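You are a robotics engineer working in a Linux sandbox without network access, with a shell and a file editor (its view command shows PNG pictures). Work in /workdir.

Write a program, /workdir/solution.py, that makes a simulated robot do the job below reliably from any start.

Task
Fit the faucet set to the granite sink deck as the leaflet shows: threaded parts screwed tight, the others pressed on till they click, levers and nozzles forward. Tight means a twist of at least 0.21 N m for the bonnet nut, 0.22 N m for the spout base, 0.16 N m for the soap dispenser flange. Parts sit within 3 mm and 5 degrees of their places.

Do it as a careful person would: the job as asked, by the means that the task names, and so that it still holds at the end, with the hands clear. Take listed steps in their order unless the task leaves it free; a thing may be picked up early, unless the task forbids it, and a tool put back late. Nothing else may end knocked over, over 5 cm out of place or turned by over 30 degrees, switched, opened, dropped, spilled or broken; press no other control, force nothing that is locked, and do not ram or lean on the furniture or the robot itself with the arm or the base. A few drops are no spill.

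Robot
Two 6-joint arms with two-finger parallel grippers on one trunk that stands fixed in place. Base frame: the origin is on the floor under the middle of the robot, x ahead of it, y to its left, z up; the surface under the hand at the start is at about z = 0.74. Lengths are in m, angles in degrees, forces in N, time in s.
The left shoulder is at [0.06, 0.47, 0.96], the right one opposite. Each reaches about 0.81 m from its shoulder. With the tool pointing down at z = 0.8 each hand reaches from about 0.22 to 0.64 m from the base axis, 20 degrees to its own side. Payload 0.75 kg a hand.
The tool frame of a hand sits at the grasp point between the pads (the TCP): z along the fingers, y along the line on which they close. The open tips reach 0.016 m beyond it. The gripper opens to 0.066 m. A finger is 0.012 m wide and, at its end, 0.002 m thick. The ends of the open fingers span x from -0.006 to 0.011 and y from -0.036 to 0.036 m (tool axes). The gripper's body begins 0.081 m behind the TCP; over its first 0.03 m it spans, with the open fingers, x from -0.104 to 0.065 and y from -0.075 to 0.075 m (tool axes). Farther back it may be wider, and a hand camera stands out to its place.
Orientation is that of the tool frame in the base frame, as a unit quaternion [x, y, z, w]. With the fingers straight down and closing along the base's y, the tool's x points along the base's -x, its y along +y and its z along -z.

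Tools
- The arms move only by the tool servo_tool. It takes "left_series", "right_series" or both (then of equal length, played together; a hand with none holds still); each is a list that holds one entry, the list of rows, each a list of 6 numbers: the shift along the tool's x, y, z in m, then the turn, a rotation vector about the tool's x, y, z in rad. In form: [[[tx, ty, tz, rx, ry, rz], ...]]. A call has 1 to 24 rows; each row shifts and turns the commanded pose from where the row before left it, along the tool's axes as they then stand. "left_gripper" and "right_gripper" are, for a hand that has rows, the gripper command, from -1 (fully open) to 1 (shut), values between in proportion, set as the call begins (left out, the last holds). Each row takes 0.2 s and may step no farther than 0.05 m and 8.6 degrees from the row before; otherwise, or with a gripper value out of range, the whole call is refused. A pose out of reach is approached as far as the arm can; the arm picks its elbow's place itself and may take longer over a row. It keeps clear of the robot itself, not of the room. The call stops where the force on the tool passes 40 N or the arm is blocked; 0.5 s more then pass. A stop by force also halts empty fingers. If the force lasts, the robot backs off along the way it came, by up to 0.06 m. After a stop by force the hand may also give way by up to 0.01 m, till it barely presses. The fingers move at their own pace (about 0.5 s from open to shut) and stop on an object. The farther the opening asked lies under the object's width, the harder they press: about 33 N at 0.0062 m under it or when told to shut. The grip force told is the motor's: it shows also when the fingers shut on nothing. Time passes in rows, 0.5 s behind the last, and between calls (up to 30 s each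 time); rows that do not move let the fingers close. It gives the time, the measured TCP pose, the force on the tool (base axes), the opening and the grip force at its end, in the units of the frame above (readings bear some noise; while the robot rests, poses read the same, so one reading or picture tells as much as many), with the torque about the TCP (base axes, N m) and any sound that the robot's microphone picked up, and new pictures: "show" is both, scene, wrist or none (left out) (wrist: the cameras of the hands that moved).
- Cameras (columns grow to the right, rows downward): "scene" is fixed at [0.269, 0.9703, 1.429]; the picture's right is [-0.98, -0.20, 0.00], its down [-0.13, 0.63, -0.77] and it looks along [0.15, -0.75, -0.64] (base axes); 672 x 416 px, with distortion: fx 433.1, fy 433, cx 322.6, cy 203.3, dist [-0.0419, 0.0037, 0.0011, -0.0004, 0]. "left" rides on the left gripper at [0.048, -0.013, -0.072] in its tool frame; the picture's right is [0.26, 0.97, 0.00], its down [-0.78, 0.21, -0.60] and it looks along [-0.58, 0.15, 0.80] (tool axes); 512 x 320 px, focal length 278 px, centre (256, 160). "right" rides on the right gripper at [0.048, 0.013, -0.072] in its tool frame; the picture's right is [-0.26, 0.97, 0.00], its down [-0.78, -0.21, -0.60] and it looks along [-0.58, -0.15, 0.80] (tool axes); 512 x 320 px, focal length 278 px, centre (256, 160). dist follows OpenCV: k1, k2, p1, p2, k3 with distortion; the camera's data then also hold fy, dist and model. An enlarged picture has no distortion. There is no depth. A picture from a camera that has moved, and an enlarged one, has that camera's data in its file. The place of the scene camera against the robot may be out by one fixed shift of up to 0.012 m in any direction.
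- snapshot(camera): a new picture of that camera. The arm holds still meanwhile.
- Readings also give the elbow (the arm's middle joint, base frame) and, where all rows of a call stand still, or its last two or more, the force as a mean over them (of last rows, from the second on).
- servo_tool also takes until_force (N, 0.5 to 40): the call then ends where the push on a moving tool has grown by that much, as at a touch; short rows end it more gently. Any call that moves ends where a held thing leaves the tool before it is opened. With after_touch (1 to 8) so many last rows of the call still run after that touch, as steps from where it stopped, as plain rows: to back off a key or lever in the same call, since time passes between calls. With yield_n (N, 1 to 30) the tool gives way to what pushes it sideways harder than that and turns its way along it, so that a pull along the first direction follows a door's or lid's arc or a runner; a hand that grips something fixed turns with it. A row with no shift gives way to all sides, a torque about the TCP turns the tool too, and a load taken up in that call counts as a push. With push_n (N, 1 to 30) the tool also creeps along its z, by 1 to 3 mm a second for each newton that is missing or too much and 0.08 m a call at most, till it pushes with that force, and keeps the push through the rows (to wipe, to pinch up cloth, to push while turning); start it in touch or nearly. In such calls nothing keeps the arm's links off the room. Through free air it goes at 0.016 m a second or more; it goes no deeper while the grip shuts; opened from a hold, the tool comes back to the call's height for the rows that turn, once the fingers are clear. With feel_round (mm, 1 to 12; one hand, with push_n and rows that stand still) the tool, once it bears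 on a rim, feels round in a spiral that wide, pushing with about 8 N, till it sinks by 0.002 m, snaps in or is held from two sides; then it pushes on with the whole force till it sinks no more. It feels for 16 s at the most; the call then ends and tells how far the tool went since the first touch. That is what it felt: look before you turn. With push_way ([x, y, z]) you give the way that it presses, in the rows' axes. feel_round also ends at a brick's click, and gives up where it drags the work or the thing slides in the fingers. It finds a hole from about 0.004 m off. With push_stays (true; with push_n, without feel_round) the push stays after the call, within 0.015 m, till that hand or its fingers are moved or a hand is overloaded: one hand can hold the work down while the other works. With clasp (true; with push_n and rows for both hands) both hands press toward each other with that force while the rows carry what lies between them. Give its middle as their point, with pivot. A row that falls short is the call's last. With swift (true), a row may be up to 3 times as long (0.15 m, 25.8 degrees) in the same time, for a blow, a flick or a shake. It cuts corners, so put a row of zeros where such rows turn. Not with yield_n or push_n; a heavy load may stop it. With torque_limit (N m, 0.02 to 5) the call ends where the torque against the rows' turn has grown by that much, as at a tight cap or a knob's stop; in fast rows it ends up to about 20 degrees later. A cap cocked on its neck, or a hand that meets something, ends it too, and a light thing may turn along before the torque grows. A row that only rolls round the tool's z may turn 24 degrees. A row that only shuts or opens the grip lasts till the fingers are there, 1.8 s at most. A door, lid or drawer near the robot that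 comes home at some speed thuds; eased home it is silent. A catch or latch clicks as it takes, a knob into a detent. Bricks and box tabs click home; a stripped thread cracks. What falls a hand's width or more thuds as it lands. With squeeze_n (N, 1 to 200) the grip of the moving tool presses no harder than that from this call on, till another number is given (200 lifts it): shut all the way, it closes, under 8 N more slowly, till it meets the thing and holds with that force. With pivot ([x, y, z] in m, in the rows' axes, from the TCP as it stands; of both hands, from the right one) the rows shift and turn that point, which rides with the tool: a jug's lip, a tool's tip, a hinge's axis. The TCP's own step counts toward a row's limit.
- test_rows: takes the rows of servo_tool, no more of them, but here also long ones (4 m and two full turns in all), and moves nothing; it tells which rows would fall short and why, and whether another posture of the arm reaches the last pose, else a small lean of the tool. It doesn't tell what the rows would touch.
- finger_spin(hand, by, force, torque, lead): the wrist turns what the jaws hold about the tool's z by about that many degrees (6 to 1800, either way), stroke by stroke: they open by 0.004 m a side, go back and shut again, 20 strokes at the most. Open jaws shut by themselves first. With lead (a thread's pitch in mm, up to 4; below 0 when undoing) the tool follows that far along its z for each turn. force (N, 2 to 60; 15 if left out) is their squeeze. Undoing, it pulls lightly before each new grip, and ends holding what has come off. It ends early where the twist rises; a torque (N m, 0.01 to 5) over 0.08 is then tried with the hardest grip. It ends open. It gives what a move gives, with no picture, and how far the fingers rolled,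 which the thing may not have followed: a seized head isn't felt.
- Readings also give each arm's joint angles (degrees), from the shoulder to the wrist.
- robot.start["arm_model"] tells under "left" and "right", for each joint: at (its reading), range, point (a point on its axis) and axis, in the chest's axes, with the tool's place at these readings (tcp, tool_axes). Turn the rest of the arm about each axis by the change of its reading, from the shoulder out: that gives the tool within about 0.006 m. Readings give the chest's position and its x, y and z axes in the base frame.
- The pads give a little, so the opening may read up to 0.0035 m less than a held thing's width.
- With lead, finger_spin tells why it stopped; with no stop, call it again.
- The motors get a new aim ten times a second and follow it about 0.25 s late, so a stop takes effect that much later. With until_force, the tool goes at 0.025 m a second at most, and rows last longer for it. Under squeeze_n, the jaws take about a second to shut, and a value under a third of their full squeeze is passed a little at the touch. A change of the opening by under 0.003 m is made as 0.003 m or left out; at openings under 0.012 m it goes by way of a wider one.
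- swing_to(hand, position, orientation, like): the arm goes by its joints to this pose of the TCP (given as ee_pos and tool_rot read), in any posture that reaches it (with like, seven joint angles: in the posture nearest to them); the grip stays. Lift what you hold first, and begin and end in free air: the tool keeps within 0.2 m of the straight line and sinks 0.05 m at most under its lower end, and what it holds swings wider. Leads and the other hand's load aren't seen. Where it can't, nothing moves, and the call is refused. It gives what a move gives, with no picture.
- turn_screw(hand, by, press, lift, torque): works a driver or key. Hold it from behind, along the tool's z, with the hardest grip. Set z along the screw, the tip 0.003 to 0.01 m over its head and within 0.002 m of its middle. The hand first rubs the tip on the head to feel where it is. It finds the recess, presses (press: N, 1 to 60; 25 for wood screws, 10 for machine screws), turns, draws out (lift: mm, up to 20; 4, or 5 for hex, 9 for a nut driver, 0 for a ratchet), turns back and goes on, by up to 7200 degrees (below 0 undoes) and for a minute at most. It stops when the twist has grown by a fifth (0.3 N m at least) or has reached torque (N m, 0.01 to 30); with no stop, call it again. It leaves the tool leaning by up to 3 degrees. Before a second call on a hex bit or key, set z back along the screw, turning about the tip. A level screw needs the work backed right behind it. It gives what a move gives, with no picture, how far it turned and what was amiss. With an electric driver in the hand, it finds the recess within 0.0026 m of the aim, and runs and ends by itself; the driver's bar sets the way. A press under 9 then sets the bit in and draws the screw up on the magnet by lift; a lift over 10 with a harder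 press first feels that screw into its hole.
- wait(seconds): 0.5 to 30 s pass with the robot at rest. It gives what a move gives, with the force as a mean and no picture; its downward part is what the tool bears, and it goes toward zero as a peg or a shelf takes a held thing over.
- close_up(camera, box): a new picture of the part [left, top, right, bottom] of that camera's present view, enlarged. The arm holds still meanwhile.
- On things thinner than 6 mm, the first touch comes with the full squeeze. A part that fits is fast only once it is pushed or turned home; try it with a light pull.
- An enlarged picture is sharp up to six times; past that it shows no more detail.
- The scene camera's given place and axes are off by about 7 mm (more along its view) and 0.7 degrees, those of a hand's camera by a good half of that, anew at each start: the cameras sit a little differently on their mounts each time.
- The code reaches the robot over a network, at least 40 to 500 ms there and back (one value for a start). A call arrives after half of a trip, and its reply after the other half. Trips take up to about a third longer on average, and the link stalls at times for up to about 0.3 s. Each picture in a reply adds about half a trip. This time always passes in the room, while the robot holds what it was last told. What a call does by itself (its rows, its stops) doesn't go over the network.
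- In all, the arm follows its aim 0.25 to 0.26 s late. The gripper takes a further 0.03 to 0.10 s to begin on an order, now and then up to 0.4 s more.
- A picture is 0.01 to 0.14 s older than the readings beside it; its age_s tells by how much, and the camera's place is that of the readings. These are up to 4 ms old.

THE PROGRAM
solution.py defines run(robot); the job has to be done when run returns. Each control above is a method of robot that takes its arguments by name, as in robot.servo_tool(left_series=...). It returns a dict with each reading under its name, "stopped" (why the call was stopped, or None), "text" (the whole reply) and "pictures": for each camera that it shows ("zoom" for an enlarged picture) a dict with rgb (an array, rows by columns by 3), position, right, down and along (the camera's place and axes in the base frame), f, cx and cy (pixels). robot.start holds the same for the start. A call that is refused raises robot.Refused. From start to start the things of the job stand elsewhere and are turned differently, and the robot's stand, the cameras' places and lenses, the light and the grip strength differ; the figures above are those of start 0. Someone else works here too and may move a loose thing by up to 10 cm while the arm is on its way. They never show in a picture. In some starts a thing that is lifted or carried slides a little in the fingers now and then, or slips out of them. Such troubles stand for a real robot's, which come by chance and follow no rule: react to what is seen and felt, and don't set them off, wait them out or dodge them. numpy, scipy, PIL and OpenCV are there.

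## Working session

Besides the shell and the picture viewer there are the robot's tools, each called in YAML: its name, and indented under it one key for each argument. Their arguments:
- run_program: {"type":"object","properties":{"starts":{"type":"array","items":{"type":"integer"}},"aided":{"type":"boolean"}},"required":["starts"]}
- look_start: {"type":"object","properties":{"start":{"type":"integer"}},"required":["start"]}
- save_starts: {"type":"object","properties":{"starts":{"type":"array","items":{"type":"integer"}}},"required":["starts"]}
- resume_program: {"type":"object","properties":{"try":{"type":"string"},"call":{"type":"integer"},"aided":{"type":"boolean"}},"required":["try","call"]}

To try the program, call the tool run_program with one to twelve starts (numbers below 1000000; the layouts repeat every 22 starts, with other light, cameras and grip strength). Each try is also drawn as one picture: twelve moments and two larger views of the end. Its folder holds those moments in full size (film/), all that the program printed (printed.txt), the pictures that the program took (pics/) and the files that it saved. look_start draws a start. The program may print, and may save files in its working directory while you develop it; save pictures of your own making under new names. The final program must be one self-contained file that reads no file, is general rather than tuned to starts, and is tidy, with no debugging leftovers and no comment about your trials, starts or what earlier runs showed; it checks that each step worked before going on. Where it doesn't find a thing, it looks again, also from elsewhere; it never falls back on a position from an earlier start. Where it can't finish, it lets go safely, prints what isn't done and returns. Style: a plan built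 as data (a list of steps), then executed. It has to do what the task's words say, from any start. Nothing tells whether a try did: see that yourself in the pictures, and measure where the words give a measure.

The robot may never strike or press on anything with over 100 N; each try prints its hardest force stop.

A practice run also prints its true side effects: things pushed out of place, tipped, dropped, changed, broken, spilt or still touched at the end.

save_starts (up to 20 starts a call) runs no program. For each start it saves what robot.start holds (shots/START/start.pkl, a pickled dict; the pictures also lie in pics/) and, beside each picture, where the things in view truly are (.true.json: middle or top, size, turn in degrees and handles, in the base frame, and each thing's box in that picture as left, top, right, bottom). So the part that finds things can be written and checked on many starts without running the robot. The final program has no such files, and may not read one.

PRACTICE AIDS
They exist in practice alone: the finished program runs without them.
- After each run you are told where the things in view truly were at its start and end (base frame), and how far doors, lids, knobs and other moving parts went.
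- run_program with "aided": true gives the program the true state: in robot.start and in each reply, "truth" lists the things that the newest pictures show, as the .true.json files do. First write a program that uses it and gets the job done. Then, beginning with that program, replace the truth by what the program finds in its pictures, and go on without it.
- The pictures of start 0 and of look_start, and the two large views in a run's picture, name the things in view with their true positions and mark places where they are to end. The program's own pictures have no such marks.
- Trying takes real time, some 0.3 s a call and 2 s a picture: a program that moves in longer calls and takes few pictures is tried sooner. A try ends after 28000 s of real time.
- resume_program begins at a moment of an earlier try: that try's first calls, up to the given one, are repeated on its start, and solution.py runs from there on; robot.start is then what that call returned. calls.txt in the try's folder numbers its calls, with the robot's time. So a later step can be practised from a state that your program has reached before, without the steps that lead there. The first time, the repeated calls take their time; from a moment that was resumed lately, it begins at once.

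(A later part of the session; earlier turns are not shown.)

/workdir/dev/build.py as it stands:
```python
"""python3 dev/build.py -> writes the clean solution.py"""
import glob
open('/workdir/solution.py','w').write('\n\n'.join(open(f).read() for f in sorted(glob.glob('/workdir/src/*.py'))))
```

```bash
cd /workdir; python3 dev/build.py; wc solution.py; sed -n 1,560p solution.py
```

```text
  2757  17768 147932 solution.py
"""Fits the faucet set to the granite sink deck.

The robot first calibrates both arms and hand cameras from overlapping pictures of the table, and finds
the deck and the parts by matching shape models to those pictures. It then works through PLAN. Each part
is looked at again, grasped with a tool tilt that can reach its station, measured in the fingers, pressed
or screwed home, and checked. Lengths are in m and angles in rad, unless a name says otherwise.
"""
import contextlib
import copy
import itertools
import math
import operator
from dataclasses import dataclass, replace

import cv2
import numpy as np
from scipy import ndimage
from scipy.optimize import linear_sum_assignment
from scipy.spatial import ConvexHull, cKDTree
from scipy.spatial.transform import Rotation

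MM = 0.001
DEG = math.pi / 180
UP = np.array([0.0, 0.0, 1.0])
TABLE = 0.74


class Failed(Exception):
    """A step did not work."""


class Lost(Failed):
    """A thing is not where it was last seen."""


# ---------------------------------------------------------------- poses (4 x 4 matrices)

def turn(axis, angle):
    """Pose that turns about x (0), y (1) or z (2); the angle may be an array."""
    angle = np.asarray(angle, float)
    pose = np.broadcast_to(np.eye(4), angle.shape + (4, 4)).copy()
    i, j = (axis + 1) % 3, (axis + 2) % 3
    pose[..., i, i] = pose[..., j, j] = np.cos(angle)
    pose[..., j, i] = np.sin(angle)
    pose[..., i, j] = -np.sin(angle)
    return pose


def shift(x=0.0, y=0.0, z=0.0):
    offset = np.stack(np.broadcast_arrays(x, y, z), -1)
    pose = np.broadcast_to(np.eye(4), offset.shape[:-1] + (4, 4)).copy()
    pose[..., :3, 3] = offset
    return pose


def from_step(step):
    """Pose from six numbers: a shift and a rotation vector."""
    step = np.asarray(step)
    pose = shift(step[..., 0], step[..., 1], step[..., 2])
    pose[..., :3, :3] = Rotation.from_rotvec(step[..., 3:]).as_matrix()
    return pose


def to_step(pose):
    return np.r_[pose[:3, 3], Rotation.from_matrix(pose[:3, :3]).as_rotvec()]


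def inverse(pose):
    return np.linalg.inv(pose)


def about(frame, motion):
    """A motion that is given in a frame, as seen from outside."""
    return frame @ motion @ inverse(frame)


def apply(pose, points):
    return points @ np.swapaxes(pose[..., :3, :3], -1, -2) + pose[..., None, :3, 3]


def unit(vectors):
    return vectors / np.maximum(np.linalg.norm(vectors, axis=-1, keepdims=True), 1e-12)


def thinned(points, spacing):
    return points[np.unique(np.floor(points / spacing), axis=0, return_index=True)[1]]


def wrap(angle, period=2 * math.pi):
    return (angle + period / 2) % period - period / 2


def heading(pose):
    return math.atan2(pose[1, 0], pose[0, 0])


def angle_between(a, b):
    return math.acos(np.clip(unit(a) @ unit(b), -1, 1))


def hand_down(yaw, tilt):
    """Tool orientation: fingers down, then leaning by tilt so that they point along the bearing yaw."""
    return turn(2, yaw) @ turn(1, math.pi - np.asarray(tilt))


# ---------------------------------------------------------------- arms

GRIP_OPEN = 0.066
STILL = [0.0] * 6
# How far a joint stays behind its command: by friction, by friction for each N m of load, and by sagging under it.
FRICTION = np.array([0.13, 0.43, 0.33, 0.1, 0.17, 0.17]) * DEG
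FRICTION_BY_LOAD = np.array([0, 0.085, 0, 0, 0, 0]) * DEG
SAG = np.array([0, 0.18, 0.09, 0.5, 0.5, 0]) * DEG
REVERSAL = np.array([0.3, 0.08, 0.3, 0.3, 0.3, 0.3]) * DEG
STIFFNESS = np.array([155, 250, 330, 50, 100, 20])


class Arm:
    """One arm. Joint vectors are true angles: the readings plus the calibrated offsets and sag."""

    def __init__(self, robot, name):
        self.robot, self.name = robot, name
        self.side = 1 if name == "left" else -1
        model = robot.start["arm_model"][name]
        self.used = [i for i, (low, high) in enumerate(model["range"]) if high > low]
        self.signs = np.array([-self.side, 1, 1, -self.side, 1, -self.side])
        self.limits = np.radians(model["range"])[self.used] + np.outer([5, 1.5, 5, 5, 5, 5], [1, -1]) * DEG
        shoulder, elbow, wrist = np.array(model["point"])[self.used][[1, 2, 4]]
        self.shoulder = shoulder + robot.start["chest position"]
        self.upper = np.linalg.norm(elbow - shoulder)
        self.fore = np.linalg.norm(wrist - elbow)
        self.hand = np.linalg.norm(model["tcp"] - wrist)
        self.crank = angle_between(elbow - shoulder, UP) - model["at"][self.used[1]] * DEG
        self.errors, self.clicks = np.zeros(len(ERROR_SPREAD)), 0
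        self.note(robot.start)
        self.goal, self.way, self.trim, self.push, self.burden = self.q, np.zeros(6), np.zeros(3), 0.0, 0.0
        self.aim, self.aim_known, self.cut_short = self.aim_for(self.goal), False, False
        self.grip = -1.0
        self.sample = View(self, robot.start["pictures"][name])

    # -- kinematics

    def chain(self, q):
        """Frames of the six joints and of the tool; q may be an array of joint vectors."""
        q = np.moveaxis(np.asarray(q), -1, 0)
        base = shift(*self.shoulder) @ turn(2, q[0])
        upper = base @ turn(1, q[1])
        elbow = upper @ shift(self.upper * math.sin(self.crank), 0, self.upper * math.cos(self.crank)) @ turn(1, q[2])
        fore = elbow @ shift(z=self.fore) @ turn(2, q[3])
        wrist = fore @ turn(1, q[4])
        roll = wrist @ turn(2, q[5])
        return base, upper, elbow, fore, wrist, roll, roll @ shift(z=self.hand)

    def solve(self, tool, near=None):
        """Joint angles for tool poses (NaN where out of reach), with the wrist posture closest to near."""
        wrist = tool[..., :3, 3] - self.hand * tool[..., :3, 2] - self.shoulder
        cosine = ((wrist ** 2).sum(-1) - self.upper ** 2 - self.fore ** 2) / (2 * self.upper * self.fore)
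        bend = np.arccos(np.where(np.abs(cosine) <= 1, cosine, np.nan))
        bearing = np.arctan2(wrist[..., 1], wrist[..., 0])
        lean = (np.arctan2(np.hypot(wrist[..., 0], wrist[..., 1]), wrist[..., 2])
                - np.arctan2(self.fore * np.sin(bend), self.upper + self.fore * np.cos(bend)))
        rest = turn(1, -lean - bend) @ turn(2, -bearing) @ tool
        q = np.stack([bearing, lean - self.crank, bend + self.crank, np.arctan2(rest[..., 1, 2], rest[..., 0, 2]),
                      np.arccos(np.clip(rest[..., 2, 2], -1, 1)), np.arctan2(rest[..., 2, 1], -rest[..., 2, 0])], -1)
        flipped = wrap(q * [1, 1, 1, 1, -1, 1] + [0, 0, 0, math.pi, 0, math.pi])
        if near is None:
            flip = np.abs(q[..., 3]) > 115 * DEG
        else:
            flip = np.abs(wrap(flipped - near)[..., 3]) < np.abs(wrap(q - near)[..., 3])
        return np.where(flip[..., None], flipped, q)

    def reaches(self, q):
        """Within the joint limits, and with the elbow neither stretched nor folded."""
        inside = ((q > self.limits[:, 0]) & (q < self.limits[:, 1])).all(-1)
        return inside & (q[..., 2] > self.crank + 16 * DEG) & (q[..., 2] < 155 * DEG)

    def comfortable(self, q):
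        """Within reach, and away from the straight wrist."""
        return self.reaches(q) & (np.abs(q[..., 4]) > 14 * DEG)

    def axes(self, q):
        frames = self.chain(q)
        return (np.array([frame[..., :3, 3] for frame in frames[:6]]),
                np.array([frame[..., :3, k] for frame, k in zip(frames, (2, 1, 1, 2, 1, 2))]), frames[-1])

    def levers(self, q):
        """How far the tool sinks for a unit turn of each joint."""
        pivots, axes, tool = self.axes(q)
        return -np.cross(axes, tool[:3, 3] - pivots)[:, 2]

    def loads(self, q, *carried):
        """Rough torque on each joint (N m) from the arm's own weight, and from what it carries (link, middle, weight)."""
        pivots, axes, tool = self.axes(q)
        weights = [(1, (pivots[1] + pivots[2]) / 2, 8.0), (2, (pivots[2] + pivots[4]) / 2, 8.0),
                   (5, pivots[4] + 0.09 * tool[..., :3, 2] - 0.01 * tool[..., :3, 0], 9.0), *carried]
        return np.array([sum((axes[j] * np.cross(middle - pivots[j], -weight * UP)).sum(-1)
                             for link, middle, weight in weights if link >= j) for j in range(6)])

    def reading_error(self, read):
        loads = self.loads(read)
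        return self.errors[:6] + self.errors[6:12] * loads + self.errors[12:18] * np.tanh(loads / 0.05)

    @property
    def q(self):
        return self.read + self.reading_error(self.read)

    @property
    def pose(self):
        return self.chain(self.q)[-1]

    @property
    def target(self):
        """The pose at which the tool is meant to be."""
        return self.chain(self.goal)[-1]

    @property
    def give(self):
        """How far the tool yields upward for each newton."""
        return (self.levers(self.goal) ** 2 / STIFFNESS).sum()

    # -- motion

    def note(self, reply):
        """Takes over the readings of a reply."""
        self.reply = reply
        tool = shift(*reply[self.name + "_ee_pos"])
        tool[:3, :3] = Rotation.from_quat(reply[self.name + "_tool_rot"]).as_matrix()
        coarse = np.radians(reply[self.name + "_joint angles"])[self.used] * self.signs
        pivots, axes, rough = self.axes(coarse)
        moves = np.cross(axes, rough[:3, 3] - pivots).T
        self.read = coarse + moves.T @ np.linalg.solve(moves @ moves.T + 0.01 * np.eye(3), tool[:3, 3] - rough[:3, 3])
        self.force = np.array(reply.get(self.name + "_mean force", reply[self.name + "_wrist_force"]))
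        self.torque = np.array(reply[self.name + "_torque"])
        self.gap, self.squeeze = reply[self.name + "_finger_gap"], reply[self.name + "_grip_force"]
        sounds = reply.get("heard") or ""
        self.clicks += sounds.count("snap") + sounds.count("click") - sounds.count("pop")
        return reply

    def aim_for(self, q):
        """The pose to command so that the soft joints, moving their present way, get to q."""
        loads = self.loads(q)
        lead = (FRICTION + FRICTION_BY_LOAD * np.abs(loads)) * self.way - SAG * loads
        lead += self.levers(q) * (self.push - self.burden) / STIFFNESS
        return shift(*self.trim) @ self.chain(q - self.reading_error(q - self.errors[:6]) + lead)[-1]

    def call(self, rows, **options):
        """One servo call. If it is cut short, the robot's command goes on from the measured pose."""
        reply = self.note(self.robot.servo_tool(**{self.name + "_series": [rows], self.name + "_gripper": self.grip}, **options))
        self.cut_short = bool(reply["stopped"]) or "out of reach" in reply["text"]
        if self.cut_short:
            self.goal, self.aim, self.aim_known, self.push = self.q, self.chain(self.read)[-1], False, 0.0
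        return reply

    def play(self, path, rest=2, show="none", resumes=3, **options):
        """Moves through joint vectors that lie close together, one row for each.

        A soft load may seem to leave the fingers for a moment; unless they then close further, the move goes on.
        """
        rows, gap = [], self.gap
        for q in path:
            self.way = np.clip(self.way + (q - self.goal) / REVERSAL, -1, 1)
            if self.push:
                self.way[1:3] = np.sign(self.push)
            self.goal, aim = q, self.aim_for(q)
            step = to_step(inverse(self.aim) @ aim)
            count = int(max(np.linalg.norm(step[:3]) / 0.048, np.linalg.norm(step[3:]) / (8.4 * DEG))) + 1
            poses = [from_step(step * k / count) for k in range(count + 1)]
            rows += [to_step(inverse(a) @ b).tolist() for a, b in zip(poses, poses[1:])]
            self.aim = aim
        rows += [STILL] * rest
        for first in range(-(-len(rows) % 24), len(rows), 24):
            self.call(rows[max(first, 0):first + 24], show=show if first + 24 == len(rows) else "none", **options)
            if self.cut_short:
                break
        if resumes and "left the tool" in (self.reply["stopped"] or "") and abs(self.gap - gap) < 2.5 * MM:
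            nearest = np.abs(np.subtract(path, self.goal)).max(1).argmin()
            return self.play(path[nearest:], rest, show, resumes - 1, **options)
        return self.reply

    def journey(self, path, **options):
        """Like play, but swings through the stretches with a straight wrist, which rows can't always pass."""
        straight = np.abs(np.array(path)[:, 4]) < 10 * DEG
        if not straight.any() or straight[-1]:
            return self.play(path, **options)
        first = straight.argmax()
        after = first + straight[first:].argmin()
        self.play(path[:first])
        if self.cut_short:
            return self.reply
        if not self.swing(path[after]):
            return self.play(path[first:], **options)
        return self.journey(path[after:], **options)

    def legs(self, vias):
        """Joint vectors from the present goal through the vias, about a row apart."""
        path = [self.goal]
        for q in vias:
            tools = self.chain(np.linspace(path[-1], q, 9))[-1]
            steps = np.array([to_step(step) for step in inverse(tools[:-1]) @ tools[1:]])
            rows = max(np.linalg.norm(steps[:, :3], axis=1).max() / 0.04, np.linalg.norm(steps[:, 3:], axis=1).max() / (7.5 * DEG))
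            path += list(np.linspace(path[-1], q, int(8 * rows) + 2)[1:])
        return path[1:]

    def through(self, tools):
        """Joint vectors for a series of tool poses."""
        path = [self.goal]
        for tool in tools:
            path.append(self.solve(tool, path[-1]))
        if np.isnan(path).any():
            raise Failed("out of reach")
        return path[1:]

    def glide(self, tool, step=0.012, **options):
        """Moves the tool in a straight line."""
        start = self.target
        change = to_step(inverse(start) @ tool)
        count = int(max(np.linalg.norm(change[:3]), np.linalg.norm(change[3:]) * 0.15) / step) + 1
        return self.play(self.through([start @ from_step(change * (k + 1) / count) for k in range(count)]), **options)

    def learn_trim(self, gain=(0.7, 0.7, 0.7)):
        """Corrects the following commands by what the arm now falls short of its goal."""
        self.trim = self.trim + np.multiply(gain, (self.target - self.pose)[:3, 3])

    def approach(self, tool, way, slack=5 * MM):
        """Comes up to a pose along a way, with stops at which the aim is corrected; returns False if something holds the tool back."""
        for distance in (0.016, 0.006, 0):
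            self.glide(shift(*-distance * way) @ tool, step=0.008 if distance else 0.004)
            if self.cut_short or (self.target - self.pose)[:3, 3] @ way > max(slack, 5 * MM + distance / 8):
                return False
            if distance:
                self.learn_trim()
        return True

    def ease(self):
        """Takes a downward push off."""
        self.push = 0
        self.glide(shift(z=(self.pose - self.target)[2, 3] - MM) @ self.target)

    def swing(self, q):
        """Goes to q by the joints, which also makes the commanded pose known again; returns False if that is refused."""
        self.trim, self.push = np.zeros(3), 0.0
        aim = self.aim_for(q)
        like = np.zeros(7)
        like[self.used] = np.degrees(q * self.signs)
        try:
            self.note(self.robot.swing_to(hand=self.name, position=aim[:3, 3].tolist(), like=like.tolist(),
                                          orientation=Rotation.from_matrix(aim[:3, :3]).as_quat().tolist()))
        except self.robot.Refused:
            return False
        self.goal, self.aim, self.aim_known = q, aim, True
        return True

    def set_gap(self, gap):
        self.grip = float(np.clip(1 - 2 * gap / GRIP_OPEN, -1, 1))

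    def fingers(self, gap, **options):
        self.set_gap(gap)
        return self.call([STILL] * 2, **options)

    def view(self):
        """The picture that came with the last move, or a new one."""
        if self.name not in self.reply["pictures"]:
            self.call([STILL], show="wrist")
        return View(self, self.reply["pictures"][self.name])


# ---------------------------------------------------------------- shape models

def lathe(*profile, sides=48, pose=np.eye(4)):
    """Rings of a body of revolution (a prism, with few sides) and the finish between each two of them.

    The profile lists (radius, height) in mm, outward from the bottom and then up. A word among
    them names the finish from there on.
    """
    corners, finishes, finish = [], [], None
    for item in profile:
        if isinstance(item, str):
            finish = item
        else:
            corners.append(item)
            finishes.append(finish)
    radius, height = np.array(corners, float).T[..., None] * MM
    angles = (np.arange(sides) + 0.5) * 2 * math.pi / sides
    radius = radius / (math.cos(math.pi / sides) if sides < 8 else 1)
    return apply(pose, np.stack([radius * np.cos(angles), radius * np.sin(angles), height + 0 * angles], -1)), finishes[1:]


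def block(finish, x, y, z):
    """A box between the given limits (mm)."""
    stretch = np.diag([(x[1] - x[0]) / 2, (y[1] - y[0]) / 2, 1, 1])
    return lathe(finish, (0, z[0]), (1, z[0]), (1, z[1]), (0, z[1]), sides=4,
                 pose=shift(np.mean(x) * MM, np.mean(y) * MM) @ stretch)


def tube(finish, radius, path):
    """A round tube along a path of (x, z) in mm."""
    path = np.array(path, float)
    along = np.gradient(path, axis=0)
    frames = shift(path[:, 0] * MM, 0, path[:, 1] * MM) @ turn(1, np.arctan2(along[:, 0], along[:, 1]))
    rings = apply(frames, lathe(finish, (radius, 0))[0][0])
    ends = np.broadcast_to(frames[[0, -1], None, :3, 3], rings[:2].shape)
    return np.concatenate([ends[:1], rings, ends[1:]]), [finish] * (len(path) + 1)


def sideways(height, rise=0.0):
    """Pose for a branch that leaves the axis forward at a height (mm), rising by so many degrees."""
    return shift(z=height * MM) @ turn(1, (90 - rise) * DEG)


class Shape:
    """Edges, surface and volume of a thing made of several solids."""

    def __init__(self, *solids):
        corners = np.vstack([rings.reshape(-1, 3) for rings, _ in solids])
        self.low, self.high = corners.min(0), corners.max(0)
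        self.middle, self.radius = (self.low + self.high) / 2, np.linalg.norm(self.high - self.low) / 2
        self.cell = max(0.8 * MM, self.radius / 110)
        self.spacing = 1.6 * self.cell
        edges, faces = [], []
        for rings, finishes in solids:
            after, finishes = np.roll(rings, -1, 1), np.array(finishes)
            normals = unit(np.cross(after[1:] - rings[:-1], rings[1:] - after[:-1]))
            painted = finishes[1:] != finishes[:-1]
            for k in range(len(finishes)):
                edges.append(self.sample_edges(rings[k], rings[k + 1], normals[k], np.roll(normals[k], 1, 0), False))
                faces.append(self.sample_faces(rings[k:k + 2], after[k:k + 2], normals[k], finishes[k]))
                if k:
                    edges.append(self.sample_edges(rings[k], after[k], normals[k - 1], normals[k], painted[k - 1]))
        self.points, self.tangents, self.sides, self.sharp = map(np.concatenate, zip(*edges))
        surface, normals, finishes = map(np.concatenate, zip(*faces))
        cells = self.cells(surface)
        self.solid = np.zeros(cells.max(0) + 2, bool)
        self.solid[tuple(cells.T)] = True
        self.solid = ndimage.binary_fill_holes(self.solid)
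        kept = np.unique(cells // 2, axis=0, return_index=True)[1]
        self.surface, self.normals, self.finishes = surface[kept], normals[kept], finishes[kept]
        self.sparse = thinned(self.surface, 6 * MM)

    def sample_edges(self, starts, ends, one_side, other_side, painted):
        """Points along mesh edges, their directions, the normals on both sides, and which are always drawn."""
        steps = np.linalg.norm(ends - starts, axis=1) / self.spacing
        joined = np.allclose(starts[1:], ends[:-1])
        counts = np.diff(np.rint(np.cumsum(steps)), prepend=0) if joined else np.ceil(steps - 0.3)
        edge = np.repeat(np.arange(len(starts)), counts.astype(int))
        share = (np.arange(len(edge)) - np.searchsorted(edge, edge) + 0.5) / counts[edge]
        sharp = painted | ((one_side * other_side).sum(1) < math.cos(22 * DEG))
        return (starts[edge] + share[:, None] * (ends - starts)[edge], unit(ends - starts)[edge],
                np.stack([one_side, other_side], 1)[edge], sharp[edge])

    def sample_faces(self, firsts, seconds, normals, finish):
        def shares(lengths):
            return np.linspace(0, 1, int(np.linalg.norm(lengths, axis=-1).max() / self.cell * 1.2) + 2)[:, None, None, None]

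        rims = firsts + shares(seconds - firsts) * (seconds - firsts)
        points = rims[:, 0] + shares(rims[:, 1] - rims[:, 0]) * (rims[:, 1] - rims[:, 0])
        return points.reshape(-1, 3), np.broadcast_to(normals, points.shape).reshape(-1, 3), np.full(points.size // 3, finish)

    def cells(self, points):
        return np.floor((points - self.low) / self.cell + 1.5).astype(int)

    def hides(self, points, eye):
        """Which of the points lie behind or in this shape, as seen from the eye (all in its own frame)."""
        ways = eye - points + 1e-9
        limits = np.sort((np.array([self.low, self.high])[:, None] - points) / ways, 0)
        enter, leave = np.maximum(limits[0].max(1), 0), np.minimum(limits[1].min(1), 1)
        hidden = enter < leave
        shares = np.linspace(enter[hidden], leave[hidden], 40)[..., None]
        cells = self.cells(points[hidden] + shares * ways[hidden])
        hidden[hidden] = self.solid[cells[..., 0], cells[..., 1], cells[..., 2]].any(0)
        return hidden

    def outline(self, eye):
        """Indices of the edge points that are seen as edges from the eye."""
        facing = (self.sides @ unit(eye - self.points)[..., None])[..., 0] > 0
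        drawn = np.flatnonzero(np.where(self.sharp, facing.any(1), facing[:, 0] != facing[:, 1]))
        return drawn[~self.hides(self.points[drawn] + 1.6 * self.cell * unit(self.sides[drawn].sum(1)), eye)]


class Group:
    """Several (shape, pose) that are matched to pictures as one."""

    def __init__(self, members):
        self.members = members
        self.points = np.vstack([apply(pose, shape.points) for shape, pose in members])
        self.tangents = np.vstack([shape.tangents @ pose[:3, :3].T for shape, pose in members])
        self.firsts = np.cumsum([0] + [len(shape.points) for shape, _ in members])
        self.middle = (self.points.min(0) + self.points.max(0)) / 2

    def outline(self, eye):
        eyes = [apply(inverse(pose), eye[None])[0] for _, pose in self.members]
        drawn = np.concatenate([first + shape.outline(local) for first, (shape, _), local in zip(self.firsts, self.members, eyes)])
        for first, last, (shape, pose), local in zip(self.firsts, self.firsts[1:], self.members, eyes):
            points = self.points[drawn] + 3 * shape.cell * unit(eye - self.points[drawn])
            drawn = drawn[((drawn >= first) & (drawn < last)) | ~shape.hides(apply(inverse(pose), points), local)]
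        return drawn


DECK_HEIGHT = 68 * MM
DECK_FOOT = 160 * MM
# Where the fittings stand along the deck, and where the tray and the stand hold their parts (mm).
STATIONS = {"air gap body": -200, "hot valve": -120, "spout stud": -40, "cold valve": 40, "sprayer hole": 120, "soap stud": 200}
SLOTS = {"gasket": ("tray", 84.5, 0, 45), "button": ("tray", 23.5, 28, 29.5), "cartridge": ("tray", 32.5, 28, 28.3), "spout": ("stand", 85, 0, 7)}


def cartridge(colour):
    return Shape(lathe(colour, (0, 0), (6.8, 0), (8, 2), (8, 21), "brass", (11.5, 21), (11.5, 24), (6.3, 24), colour,
                       (6.3, 34.3), (5.2, 36), (4, 36), "brass", (4, 54.6), (2.9, 56), (0, 56)))


def lever(colour):
    return Shape(lathe("chrome", (0, 18), (4.5, 18), (4.5, 0), (15, 0), (15, 4.6), (14, 7.9), colour, (13.9, 12.3), "chrome",
                       (13.5, 30.2), (12, 32), (4.5, 32), (4.5, 23), (0, 23)),
                 lathe("chrome", (0, 10), (6, 10), (6, 16), (4.6, 22), "white", (6.4, 58), (2.2, 65), (0, 65), pose=sideways(21)))


def button(colour):
    return Shape(lathe(colour, (0, 0), (3, 0), (4, 1.5), (4, 8), (11, 8), (11, 16.2), (9.8, 17.6), (0, 19)))


def stud(radius, height, ring=None):
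    foot = [ring, (0, 0), (15.8, 0), (15.8, 1), (radius, 1), "brass"] if ring else ["brass", (0, 0), (radius, 0)]
    return Shape(lathe(*foot, (radius, height - 1.6), (radius - 0.9, height), (radius - 3, height), (radius - 3, 2), (0, 2)))


def build_shapes():
    """All shapes stand on z = 0 with levers and nozzles along +x; the deck has its top at z = 0."""
    bend = [(55 - 55 * math.cos(angle), 136 + 55 * math.sin(angle)) for angle in np.linspace(0, math.pi, 19)]
    grooves = [item for z in (13, 18, 23) for item in ((21.5, z), "groove", (21.5, z + 2), "chrome")]
    return {
        "deck": Shape(block("stone", (-45, 45), (-240, 240), (-30, 0)), block("stone", (-55, 55), (-178, -142), (-68, -30)),
                      block("stone", (-55, 55), (142, 178), (-68, -30))),
        "air gap body": Shape(lathe("white", (0, 0), (15, 0), (15, 32), (13.8, 34), (11.8, 34), (11.8, 20), (5.1, 20),
                                    (5.1, 32), (3.4, 32), (3.4, 20), (0, 20))),
        "hot valve": stud(12, 22, "red"), "cold valve": stud(12, 22, "blue"), "spout stud": stud(13, 25), "soap stud": stud(10, 15),
        "sprayer hole": Shape(lathe("stone", (17, 0), (15, 0), (15, -30), (17, -30))),
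        "tray": Shape(block("wood", (-124, 124), (-48, 48), (0, 38))),
        "rails": Shape(*[block("wood", (x - 31, x + 31), (y - 2, y + 2), (38, 45)) for x in (-84.5, 84.5) for y in (-13, 13)]),
        "stand": Shape(block("wood", (-124, 124), (-43.5, 43.5), (0, 38))),
        "leaflet": Shape(block("white", (0, 300), (-225, 225), (-6, 0))),
        "gasket": Shape(lathe("black", (20, 0), (26, 0), (26, 3), (14, 3), (14, 0), (20, 0))),
        "red cartridge": cartridge("red"), "blue cartridge": cartridge("blue"),
        "hot lever": lever("red"), "cold lever": lever("blue"), "red button": button("red"), "blue button": button("blue"),
        "spout base": Shape(lathe("chrome", (13.5, 12), (13.5, 0), (26, 0), (26, 3.6), (20, 9), (18, 11.5), (18, 33.7), (15.1, 40),
                                  (11.6, 40), (10, 37.5), (10, 26), (13.5, 26), (13.5, 12))),
        "nut": Shape(lathe("brass", (12, 0), (16, 0), (16, 14.5), (14.5, 16), (9, 16), sides=6),
                     lathe("brass", (12, 16), (7, 16), (7, 12), (13, 12), (13, 0), (14, 0))),
        "escutcheon": Shape(lathe("chrome", (20, 15), (20, 0), (25.8, 0), (25.8, 2.6), (23.1, 6), (22.5, 29), (18, 35.8), (7, 36),
                                  (7, 32.4), (20, 28), (20, 15))),
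        "cap": Shape(lathe("white", (0, 12), (15.7, 12), (15.7, 0), (17.7, 0), (17.7, 14.8), (16.7, 16), (0, 16))),
        "cover": Shape(lathe("chrome", (0, 50), (18.5, 50), (18.5, 0), (21.5, 0), *grooves, (21.5, 51), (20.8, 53.4), (19.2, 55.2),
                             (17, 56.4), (9, 57.7), (0, 58))),
        "flange": Shape(lathe("chrome", (10.5, 8), (10.5, 0), (21, 0), (21, 2.8), (16.3, 7.4), (15, 21.8), (12.9, 24), (7.7, 24),
                              (6.7, 22), (6.7, 16), (10.5, 16), (10.5, 8))),
        "holder": Shape(lathe("black", (10.5, 20), (10.5, 0), (12, 0), (14, 2.5), (14, 14), (21.7, 14), (21.7, 17), (17, 21), (15.4, 40),
                              (11.7, 40), (10.7, 38), (10.5, 20))),
        "pump": Shape(lathe("white", (0, 0), (2.6, 0), (2.6, 16), (6, 22), (6, 52), (11, 52), (11, 61), (3.5, 61), (3.5, 77),
                            (2.6, 78), (0, 78))),
        "pump head": Shape(lathe("chrome", (0, 12), (4, 12), (4, 0), (11.5, 0), (11.5, 20), (9.8, 21.7), (0, 22.5)),
                           tube("chrome", 3.4, [(9, 17), (40, 18.6), (43.5, 18.8), (46, 17.8), (53.5, 13.5)])),
        "sprayer": Shape(lathe("black", (0, 0), (8, 0), (10, 3), (10, 30), "chrome", (13, 30), (12.2, 50), (13.3, 76), (13.4, 109),
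```

```bash
cd /workdir; cat src/75_plan.py src/80_fitter.py | head -c 29000
```

```text
# ---------------------------------------------------------------- the plan

@dataclass(frozen=True)
class Step:
    """A part and its station, and how it is fastened there.

    Three heights over the deck (mm) tell where the part first meets its seat, how far it slides in under a
    light touch, and where it is home. It is screwed to a twist (N m), or pressed with up to a push (N), till it
    clicks if it has a catch. A ring is slipped on, and a part that swivels can still be turned in its seat.
    A part whose foot the holding hand can't see is watched from the other hand. One that ends up turned by more
    than its leeway (degrees) is fitted anew.
    """
    part: str
    station: str
    entry: float
    slides: float
    seat: float
    twist: float = 0.0
    push: float = 33.0
    clicks: bool = False
    ring: bool = False
    swivels: bool = False
    watched: bool = False
    leeway: float = 4.3

    @property
    def inside(self):
        """The height over its seat below which the part is surely in the mouth."""
        return ((self.entry + self.slides) / 2 - self.seat) * MM


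PLAN = [
    Step("gasket", "spout stud", 25, 12, 0, push=12, ring=True),
    Step("blue cartridge", "cold valve", 22, 18.5, 1),
    Step("red cartridge", "hot valve", 22, 18.5, 1),
    Step("spout base", "spout stud", 25, 8, 3, twist=0.22),
    Step("nut", "cold valve", 25, 21, 13, twist=0.21),
    Step("nut", "hot valve", 25, 21, 13, twist=0.21),
    Step("escutcheon", "cold valve", 29, 0, 0, push=12),
    Step("escutcheon", "hot valve", 29, 0, 0, push=12),
    Step("cold lever", "cold valve", 57, 43, 37, clicks=True),
    Step("hot lever", "hot valve", 57, 43, 37, clicks=True),
    Step("blue button", "cold valve", 69, 65.5, 62, clicks=True),
    Step("red button", "hot valve", 69, 65.5, 62, clicks=True),
    Step("cap", "air gap body", 34, 28, 22, clicks=True),
    Step("cover", "air gap body", 38, 8, 0, clicks=True),
    Step("flange", "soap stud", 15, 8, 0, twist=0.16),
    Step("holder", "sprayer hole", 0, -8, -14, clicks=True),
    Step("pump", "soap stud", 4, -28, -28, push=10),
    Step("pump head", "soap stud", 50, 45, 39, clicks=True),
    Step("sprayer", "sprayer hole", 26, -4, -4, push=10, swivels=True),
    Step("spout", "spout stud", 43, 19, 14, clicks=True, watched=True, leeway=5.5),
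]
# ---------------------------------------------------------------- fitting parts to the deck

TWIST_FRICTION = 0.1


class Fitter(Surveyor):
    """Sets parts into their seats, fastens them and checks them."""

    def follow_deck(self, views, point, others=()):
        """Corrects the place of the deck and of all on it by views of a point's surroundings; returns the correction."""
        error, score = locate(self.scene.assembly(), np.eye(4), views, (2, 2, 1.2, 0.15, 0.15, 0.4), shift(*point), others)
        if 0 < score < FOUND:
            raise Lost("the deck is not where it was")
        moved = shift(*apply(error, point[None])[0]) @ turn(2, heading(error)) @ shift(*-point)
        self.scene.move_deck(moved)
        return moved

    def seated(self, step, thing):
        """The pose of a part in its seat, turned as it is now."""
        home = self.home(step)
        return home @ turn(2, heading(inverse(home) @ thing.pose))

    def in_line(self, step, pose):
        """Whether a part at this pose is on its station, and so straight that a push can bring it home."""
        offset = np.linalg.norm((pose - self.home(step))[:2, 3])
        return offset < 4 * MM and angle_between(pose[:3, 2], UP) < (16 if step.ring else 5) * DEG

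    def askew(self, step, thing):
        """By how much a lever or nozzle on its station is turned from forward."""
        return heading(inverse(self.home(step)) @ thing.pose) if family(step.part) in KEYED else 0.0

    def has_to_come_off(self, step, thing):
        return abs(self.askew(step, thing)) > step.leeway * DEG or not self.in_line(step, thing.pose)

    def headroom(self, step):
        """Height over its seat from which a part is clear of all that stands at its station."""
        home = self.home(step)
        return max(apply(thing.pose, thing.shape.surface)[:, 2].max() for thing in self.scene.things
                   if not thing.loose and np.linalg.norm((thing.pose - home)[:2, 3]) < 0.01) - home[2, 3]

    def attainable(self, goal, leans=(0,)):
        """A goal so spun and leaned that the hand gets there with the load as it now lies, if it doesn't as it is."""
        arm, hand = self.arm, self.scene.hand
        if self.router.grasps(self.load).keyed or arm.reaches(arm.solve(shift(z=[0, 0.03]) @ goal @ inverse(self.hold))).all():
            return goal
        spins, leans = (grid.ravel() for grid in np.meshgrid(wrap(SPINS), np.multiply(leans, DEG)))
        tools = goal @ turn(2, spins) @ inverse(self.hold) @ about(shift(*self.hold[:3, 3]), turn(1, leans))
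        costs = self.scene.relief(self.load, 0.33).crowding(apply(tools, hand.points(self.grip.gap)), hand.margins)
        costs += np.sqrt(posture_costs(arm, tools)) + np.abs(spins) + (leans / (3 * DEG)) ** 2
        if np.isinf(costs.min()):
            raise Failed(f"the station is out of reach with the {self.load.kind} as it lies")
        return tools[costs.argmin()] @ self.hold

    def line_up(self, step, goal):
        """Brings the load near its seat, and returns the goal as seen from there. A heavy one is left a straight way on."""
        arm, mouth = self.arm, shift(z=self.headroom(step)) @ goal
        rim = apply(mouth, lathe((14, -8), (14, 0), (7, 0), sides=12)[0].reshape(-1, 3))
        places = self.places_near(mouth @ inverse(self.hold), (20, 35, 50, 65))
        if arm.burden:
            relief, over = self.scene.relief(self.load), arm.solve(shift(z=0.02) @ mouth @ inverse(self.hold))
            places = [(place, cost + 2 * (not self.clear(np.linspace(arm.solve(place), over, 10), relief, 2))) for place, cost in places]
        self.travel(self.lookout(places, rim, margin=1), show="wrist")
        view = arm.view()
        self.measure_hold()
        return self.follow_deck([view, view.enlarged(rim)], mouth[:3, 3], [(self.load.shape, view.tool @ self.hold)]) @ goal

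    def enter(self, step, seat):
        """Feels for the mouth of the seat with light touches, and returns the tool's seated pose as felt, or None."""
        arm, top, entry = self.arm, self.headroom(step), (step.entry - step.seat) * MM
        stops = np.r_[top + 0.018, np.linspace(top + 0.01, entry + 0.004, 2 + int((top - entry) / 0.008))]
        spots = np.stack(np.meshgrid(*[np.linspace(-5, 5, 21) * MM] * 2), -1)
        chance, spot = np.exp(-0.5 * (spots ** 2).sum(-1) / (1.3 * MM) ** 2), np.zeros(2)
        self.reach(shift(z=stops[0]) @ seat)
        for _ in range(5):
            aim, arm.trim = shift(*spot) @ seat, arm.trim * [1, 1, 0]
            for height in stops:
                arm.glide(shift(z=height) @ aim, step=0.006)
                if height < stops[0] and (arm.pose - arm.target)[2, 3] > 6 * MM:
                    break
                arm.learn_trim((0.7, 0.7, 0.5))
            tried = (arm.pose - seat)[:2, 3]
            if self.press(aim, 8, step.inside - 1.2 * MM) < step.inside:
                return shift(*(arm.pose - seat)[:2, 3]) @ seat
            chance *= 1 - 0.85 * np.exp(-(((spots - tried) ** 2).sum(-1) / (1.3 * MM) ** 2) ** 2)
            spot = spots.reshape(-1, 2)[ndimage.gaussian_filter(chance, 2).argmax()]
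            arm.push = 0
            arm.glide(shift(z=top + 0.024) @ aim)
        return None

    @contextlib.contextmanager
    def watching(self, goal):
        """Turns the camera of the idle hand on a place for a while."""
        idle = self.arms[self.arm is self.arms[0]]
        parked, post = idle.goal, shift(0.34, 0.36 * idle.side, 1.06)
        idle.journey(idle.legs([idle.solve(post @ hand_down(math.atan2(*(goal - post)[1::-1, 3]), 25 * DEG))]))
        try:
            yield
        finally:
            idle.journey(idle.legs([parked]))

    def sight_load(self, point):
        """Finds where the load is against the deck near a point, from both hands, and so decides between rival holds."""
        arm, load, views = self.arm, self.load, []
        for watcher in self.arms:
            arm.note(watcher.call([STILL], show="wrist"))
            pose = arm.pose @ self.squash @ self.hold
            view = watcher.view().enlarged(np.vstack([apply(pose, load.shape.sparse), point + np.array([[1, 1, -1], [-1, -1, -1]]) * 0.026]))
            error, score = locate(self.scene.assembly(), np.eye(4), [view], (2, 2, 2, 0.1, 0.1, 0.1), shift(*point), [(load.shape, pose)])
            views += [view.within(error @ arm.pose)] * bool(score > FOUND)
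        spread = (1.5, 1.5, 1.5, 2, 2, 0.1 if self.router.grasps(load).round else 2.5)
        others = [(shape, inverse(arm.pose) @ pose) for shape, pose in self.scene.around(point, load)]
        fits = [self.match_hold(hold, views, spread, hold @ shift(*load.shape.middle), others) for hold in [self.hold] + self.rival_holds]
        hold, score = max(fits, key=lambda fit: fit[1] + 0.02 * (fit is fits[0]))
        if score > 0.6 * FOUND:
            self.hold, self.rival_holds = hold, []

    def hover(self, goal, heights):
        """Brings the load down over a goal, with stops at which the aim is corrected."""
        self.reach(shift(z=heights[0]) @ goal @ inverse(self.hold))
        for height in heights:
            self.arm.glide(shift(z=height) @ goal @ inverse(self.hold), step=0.006)
            self.arm.learn_trim((0.6, 0.6, 0.5))

    def lower(self, goal, depth):
        """Lets the load down over a goal in small steps, to a depth below it or until it is held up; returns how far it leans."""
        arm, tool = self.arm, goal @ inverse(self.hold)
        for height in np.arange((arm.target - tool)[2, 3], -depth - 6 * MM, -1.5 * MM)[1:]:
            arm.glide(shift(z=height) @ tool)
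            arm.learn_trim((0.6, 0.6, 0))
            if (arm.pose - tool)[2, 3] < -depth:
                break
        self.measure_hold()
        return (arm.pose @ self.hold)[:2, 2]

    def slip_on(self, step, goal):
        """Lowers a ring over its stud. Where it lands on the rim it tips in the fingers, which tells where to aim next."""
        arm, ring, aside = self.arm, self.load, np.zeros(2)
        with self.watching(goal):
            goal = shift(z=step.slides * MM) @ self.line_up(step, shift(z=-step.slides * MM) @ goal)
            for _ in range(5):
                mouth = shift(*aside, (step.entry - step.slides) * MM) @ self.attainable(goal, range(-16, 17, 2))
                self.hover(mouth, [20 * MM, 13 * MM])
                self.sight_load(mouth[:3, 3])
                lean = self.lower(mouth, 3.5 * MM) - mouth[:2, 2]
                if np.linalg.norm(lean) < 4 * DEG and (arm.pose @ self.hold - mouth)[2, 3] < -2 * MM:
                    break
                aside = 0.6 * aside - 1.2 * MM * lean / max(np.linalg.norm(lean), 4 * DEG)
                arm.glide(shift(z=0.026) @ arm.target, step=0.006)
            else:
                raise Failed(f"the {ring.kind} does not go on")
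            arm.glide(shift(z=(step.slides - step.entry + 3.5) * MM) @ arm.target, step=0.002)
            self.let_go()
        ring.pose = self.home(step)
        return True

    def face(self, goal):
        """Turns the load about its axis until it points as the goal does; returns the turn."""
        arm, turned = self.arm, np.eye(4)
        for _ in range(3):
            self.measure_hold()
            pose = arm.pose @ self.hold
            error = heading(inverse(pose) @ goal)
            if abs(error) < 1.2 * DEG:
                break
            fix = about(shift(*pose[:3, 3]), turn(2, error))
            arm.glide(fix @ arm.target, step=0.003, show="wrist")
            turned = fix @ turned
        return turned

    def press(self, seat, force, depth=-1):
        """Pushes straight down until the tool is below the depth or sinks no more; returns its height over the seat.

        What the tool stays behind its command is asked of the joints as a force, so that the push does not slant.
        """
        arm = self.arm
        now, trim, clicks = arm.pose[2, 3] - seat[2, 3], arm.trim, arm.clicks
        height = min(arm.target[2, 3] - seat[2, 3] - arm.push * arm.give, now)
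        for _ in range(40):
            before, limit = now, now - 0.003 - force * arm.give
            height = max(height - 0.004 - min(arm.push, 4) * arm.give, limit)
            level = max(height, now - 0.003)
            arm.learn_trim((0.55, 0.55, 0))
            arm.push = (level - height) / arm.give + 0.1
            arm.glide(shift(z=level) @ seat, step=0.003)
            now = arm.pose[2, 3] - seat[2, 3]
            if arm.cut_short or arm.clicks > clicks or now < depth or height == limit and before - now < 0.4 * MM:
                break
        arm.trim = trim
        self.feel_load()
        return now

    def pull_off(self):
        """Pulls the load straight up until its catch lets go, but no harder than the fingers can hold on."""
        arm, start = self.arm, self.arm.target
        for arm.push in range(-4, -29, -4):
            arm.glide(shift(z=0.003) @ start, step=0.003)
            if arm.clicks < 0 or (arm.pose - start)[2, 3] > 0.008:
                arm.push = 0
                return
        arm.ease()
        kind = self.load.kind
        self.let_go()
        raise Failed(f"the {kind} does not come off again")

    def stroke(self, pose, caution):
        """The least and the greatest angle by which the hand can go round a part at this pose."""
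        arm, hand, relief = self.arm, self.scene.hand, self.scene.relief(self.load, caution)
        angles = np.arange(-130, 131, 5) * DEG
        tools = pose @ turn(2, angles) @ inverse(self.hold)
        q = arm.solve(tools, arm.goal)
        free = arm.comfortable(q) & np.isfinite(relief.crowding(apply(tools, hand.points(self.grip.gap)), hand.margins))
        smooth = np.abs(np.diff(q, axis=0)).max(1) < 16 * DEG
        low = high = len(angles) // 2
        while high - low < 24:
            ways = [(abs(q[new, 5]), new) for new, link in ((low - 1, low - 1), (high + 1, high))
                    if 0 <= new < len(angles) and free[new] and smooth[link]]
            if not ways:
                break
            low, high = min(low, min(ways)[1]), max(high, min(ways)[1])
        return angles[low], angles[high]

    def screw(self, step, seat):
        """Turns the load home stroke by stroke, then tightens it in small steps; returns the twist reached."""
        arm = self.arm
        self.press(seat, 3)
        arm.ease()
        pose = shift(z=2 * MM) @ seat @ self.hold
        low, high = self.stroke(pose, 1)
        if high - low < 59 * DEG:
            low, high = self.stroke(pose, 0.33)
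        period = 2 * math.pi / self.grip.sides if self.grip.sides else 5 * DEG

        def go_round(start, end, height=0.0, pace=7.5 * DEG, **options):
            angles = np.linspace(start, end, int(abs(end - start) / pace) + 2)[1:]
            arm.play(arm.through(shift(z=height) @ pose @ turn(2, angles) @ inverse(self.hold)), **options)

        def regrip(start, end):
            arm.fingers(self.grip.gap)
            if not arm.aim_known:
                arm.swing(arm.solve(pose @ turn(2, start) @ inverse(self.hold), arm.goal))
            go_round(start, end)
            arm.learn_trim((0.5, 0.5, 0.5))
            arm.fingers(0)
            return end

        angle, turned, twists = 0.0, 0.0, None
        for _ in range(260 if high - low > 14 * DEG else 0):
            if turned > 5.5 * 2 * math.pi:
                break
            if angle < low + DEG or not arm.aim_known:
                flats = angle + (high - angle + DEG) // period * period
                angle = regrip(angle, flats if flats > low + DEG else high)
            elif twists is None:
                go_round(angle, low, -1.5 * MM, 6 * DEG, rest=0, torque_limit=0.15)
                reached = heading(inverse(pose) @ arm.pose @ self.hold) if arm.cut_short else low
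                angle, turned, twists = reached, turned + max(angle - reached, 5 * DEG), [] if arm.cut_short else None
            else:
                go_round(angle, angle - 3 * DEG, -MM, rest=1)
                angle, twists = angle - 3 * DEG, twists + [arm.torque[2] - TWIST_FRICTION]
                if twists[-1] > 1.7 * step.twist or len(twists) > 12 and max(twists) > 1.15 * step.twist:
                    return max(twists)
                if len(twists) > 12:
                    twists = None
        raise Failed("the thread does not take")

    def fasten(self, step, seat):
        """Screws or presses the load home; returns whether it was felt or heard to get fast."""
        if step.twist:
            return self.screw(step, seat) >= step.twist
        if self.arm.clicks < 1 or not step.clicks:
            self.press(seat, step.push, -12 * MM)
        self.arm.ease()
        return self.arm.clicks > 0 or not step.clicks

    def would_stay(self, step, goal):
        """Whether a load that has not clicked stands in its seat, and has not just slid in the fingers on the rim."""
        arm, mouth = self.arm, shift(z=self.headroom(step)) @ goal
        self.rival_holds += [inverse(arm.pose) @ shift(z=(level - step.seat) * MM) @ goal for level in (step.entry, step.slides)]
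        with self.watching(mouth):
            self.sight_load(mouth[:3, 3])
        pose = arm.pose @ self.hold
        return self.in_line(step, pose) and -4 * MM < (pose - goal)[2, 3] < step.inside + 0.5 * MM

    def insert(self, step, goal):
        """Sets the load into its seat, fastens it and lets go of it; returns whether it got fast."""
        arm = self.arm
        arm.clicks = 0
        for attempt in range(4):
            goal = self.line_up(step, self.attainable(goal))
            mouth, watched = shift(z=self.headroom(step)) @ goal, bool(step.watched or self.rival_holds or attempt)
            if watched:
                self.hover(mouth, [20 * MM])
                with self.watching(mouth):
                    self.sight_load(mouth[:3, 3])
            seat = self.enter(step, goal @ inverse(self.hold))
            if seat is None:
                continue
            fast = self.fasten(step, self.face(goal) @ seat if family(step.part) in KEYED and not watched else seat)
            if fast or not step.clicks or self.would_stay(step, goal):
                self.let_go()
                return fast
            arm.glide(shift(z=(mouth - arm.pose @ self.hold)[2, 3] + 0.024) @ arm.target, step=0.006)
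        raise Failed(f"the {step.part} does not go in")

    def fasten_again(self, step, thing):
        """Presses on the top of a part that is not home yet, or else takes hold of it anew."""
        if family(step.part) not in TOPS:
            move = self.router.regrasp(thing, bool(step.twist))
            self.aim_at(thing, move)
            self.grab(thing, move)
            fast = self.fasten(step, shift(z=(self.home(step) - thing.pose)[2, 3]) @ self.arm.target)
            self.let_go()
            return fast or not step.twist
        top = apply(thing.pose, thing.shape.surface)[:, 2].max() - thing.shape.high[2] - self.home(step)[2, 3]
        thing.pose = self.seated(step, thing)
        move = self.router.push_on(thing)
        self.use(move.arm)
        arm = self.arm
        self.follow_deck([self.look_at(thing, shift(z=top) @ thing.pose @ move.grasp)], thing.middle, [(thing.shape, shift(z=top) @ thing.pose)])
        seat = self.seated(step, thing) @ move.grasp
        arm.set_gap(move.grip.gap)
        self.travel(shift(z=top + 0.03) @ seat)
        arm.approach(shift(z=top + 2 * MM) @ seat, -UP)
        self.press(seat, step.push, -6 * MM)
        arm.ease()
        arm.glide(shift(z=top + 0.03) @ seat)
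        return True

    def straighten(self, step, thing, beyond):
        """Turns a part in its seat towards the front, and beyond by an angle that the fingers' give takes up."""
        move = self.router.next_turn(thing, self.home(step) @ turn(2, beyond))
        if self.aim_at(thing, move):
            self.grab(thing, move)
            arm, start, angle = self.arm, self.arm.target, heading(inverse(thing.pose) @ move.pose)
            angles = np.linspace(0, angle, int(abs(angle) / (4 * DEG)) + 3)[1:]
            arm.play(arm.through(about(thing.pose, turn(2, angles)) @ start), show="wrist")
            self.face(move.pose)
            self.let_go()

    def inspect(self, step, thing, tool):
        """Finds the pose of a part on its station, if it can from near a tool pose."""
        view = self.look_at(thing, tool, frontal=tool is None and family(step.part) in KEYED)
        self.follow_deck([view], thing.pose[:3, 3], [(thing.shape, thing.pose)])
        expected = self.seated(step, thing)
        details = corners(thing.shape) if thing.shape.radius < 0.08 else np.array(list(itertools.product((-0.02, 0.02), (-0.02, 0.02), (0, 0.06))))
        views, others = [view, view.enlarged(apply(expected, details))], self.scene.around(thing.middle, thing)
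        spread = (0.4, 0.4, 3, 0.7, 0.7, 1 if self.router.grasps(thing).round else 10)
        pose, score = locate(thing.shape, expected, views, spread, expected, others)
        if step.ring:
            cocked = shift(z=18 * MM) @ expected
            hooked = locate(thing.shape, cocked, views, (1.3, 1.3, 2, 16, 16, 0.1), cocked, others, tries=8)
            pose, score = max((pose, score), hooked, key=lambda fit: fit[1])
        if score < FOUND * (1 + step.ring) or (pose - expected)[2, 3] < -4 * MM:
            raise Lost(f"the {step.part} is not on its station")
        thing.pose = pose

    def check(self, step, thing):
        """Looks at a part on its station, and returns its height over its seat and its turn from forward.

        Before it counts as missing, or as one that has to come off again, it is looked at from elsewhere.
        """
        try:
            self.inspect(step, thing, self.arm.target)
            doubtful = not step.swivels and self.has_to_come_off(step, thing)
        except Lost:
            doubtful = True
        if doubtful:
            self.inspect(step, thing, None)
        return (thing.pose - self.home(step))[2, 3], self.askew(step, thing)
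```

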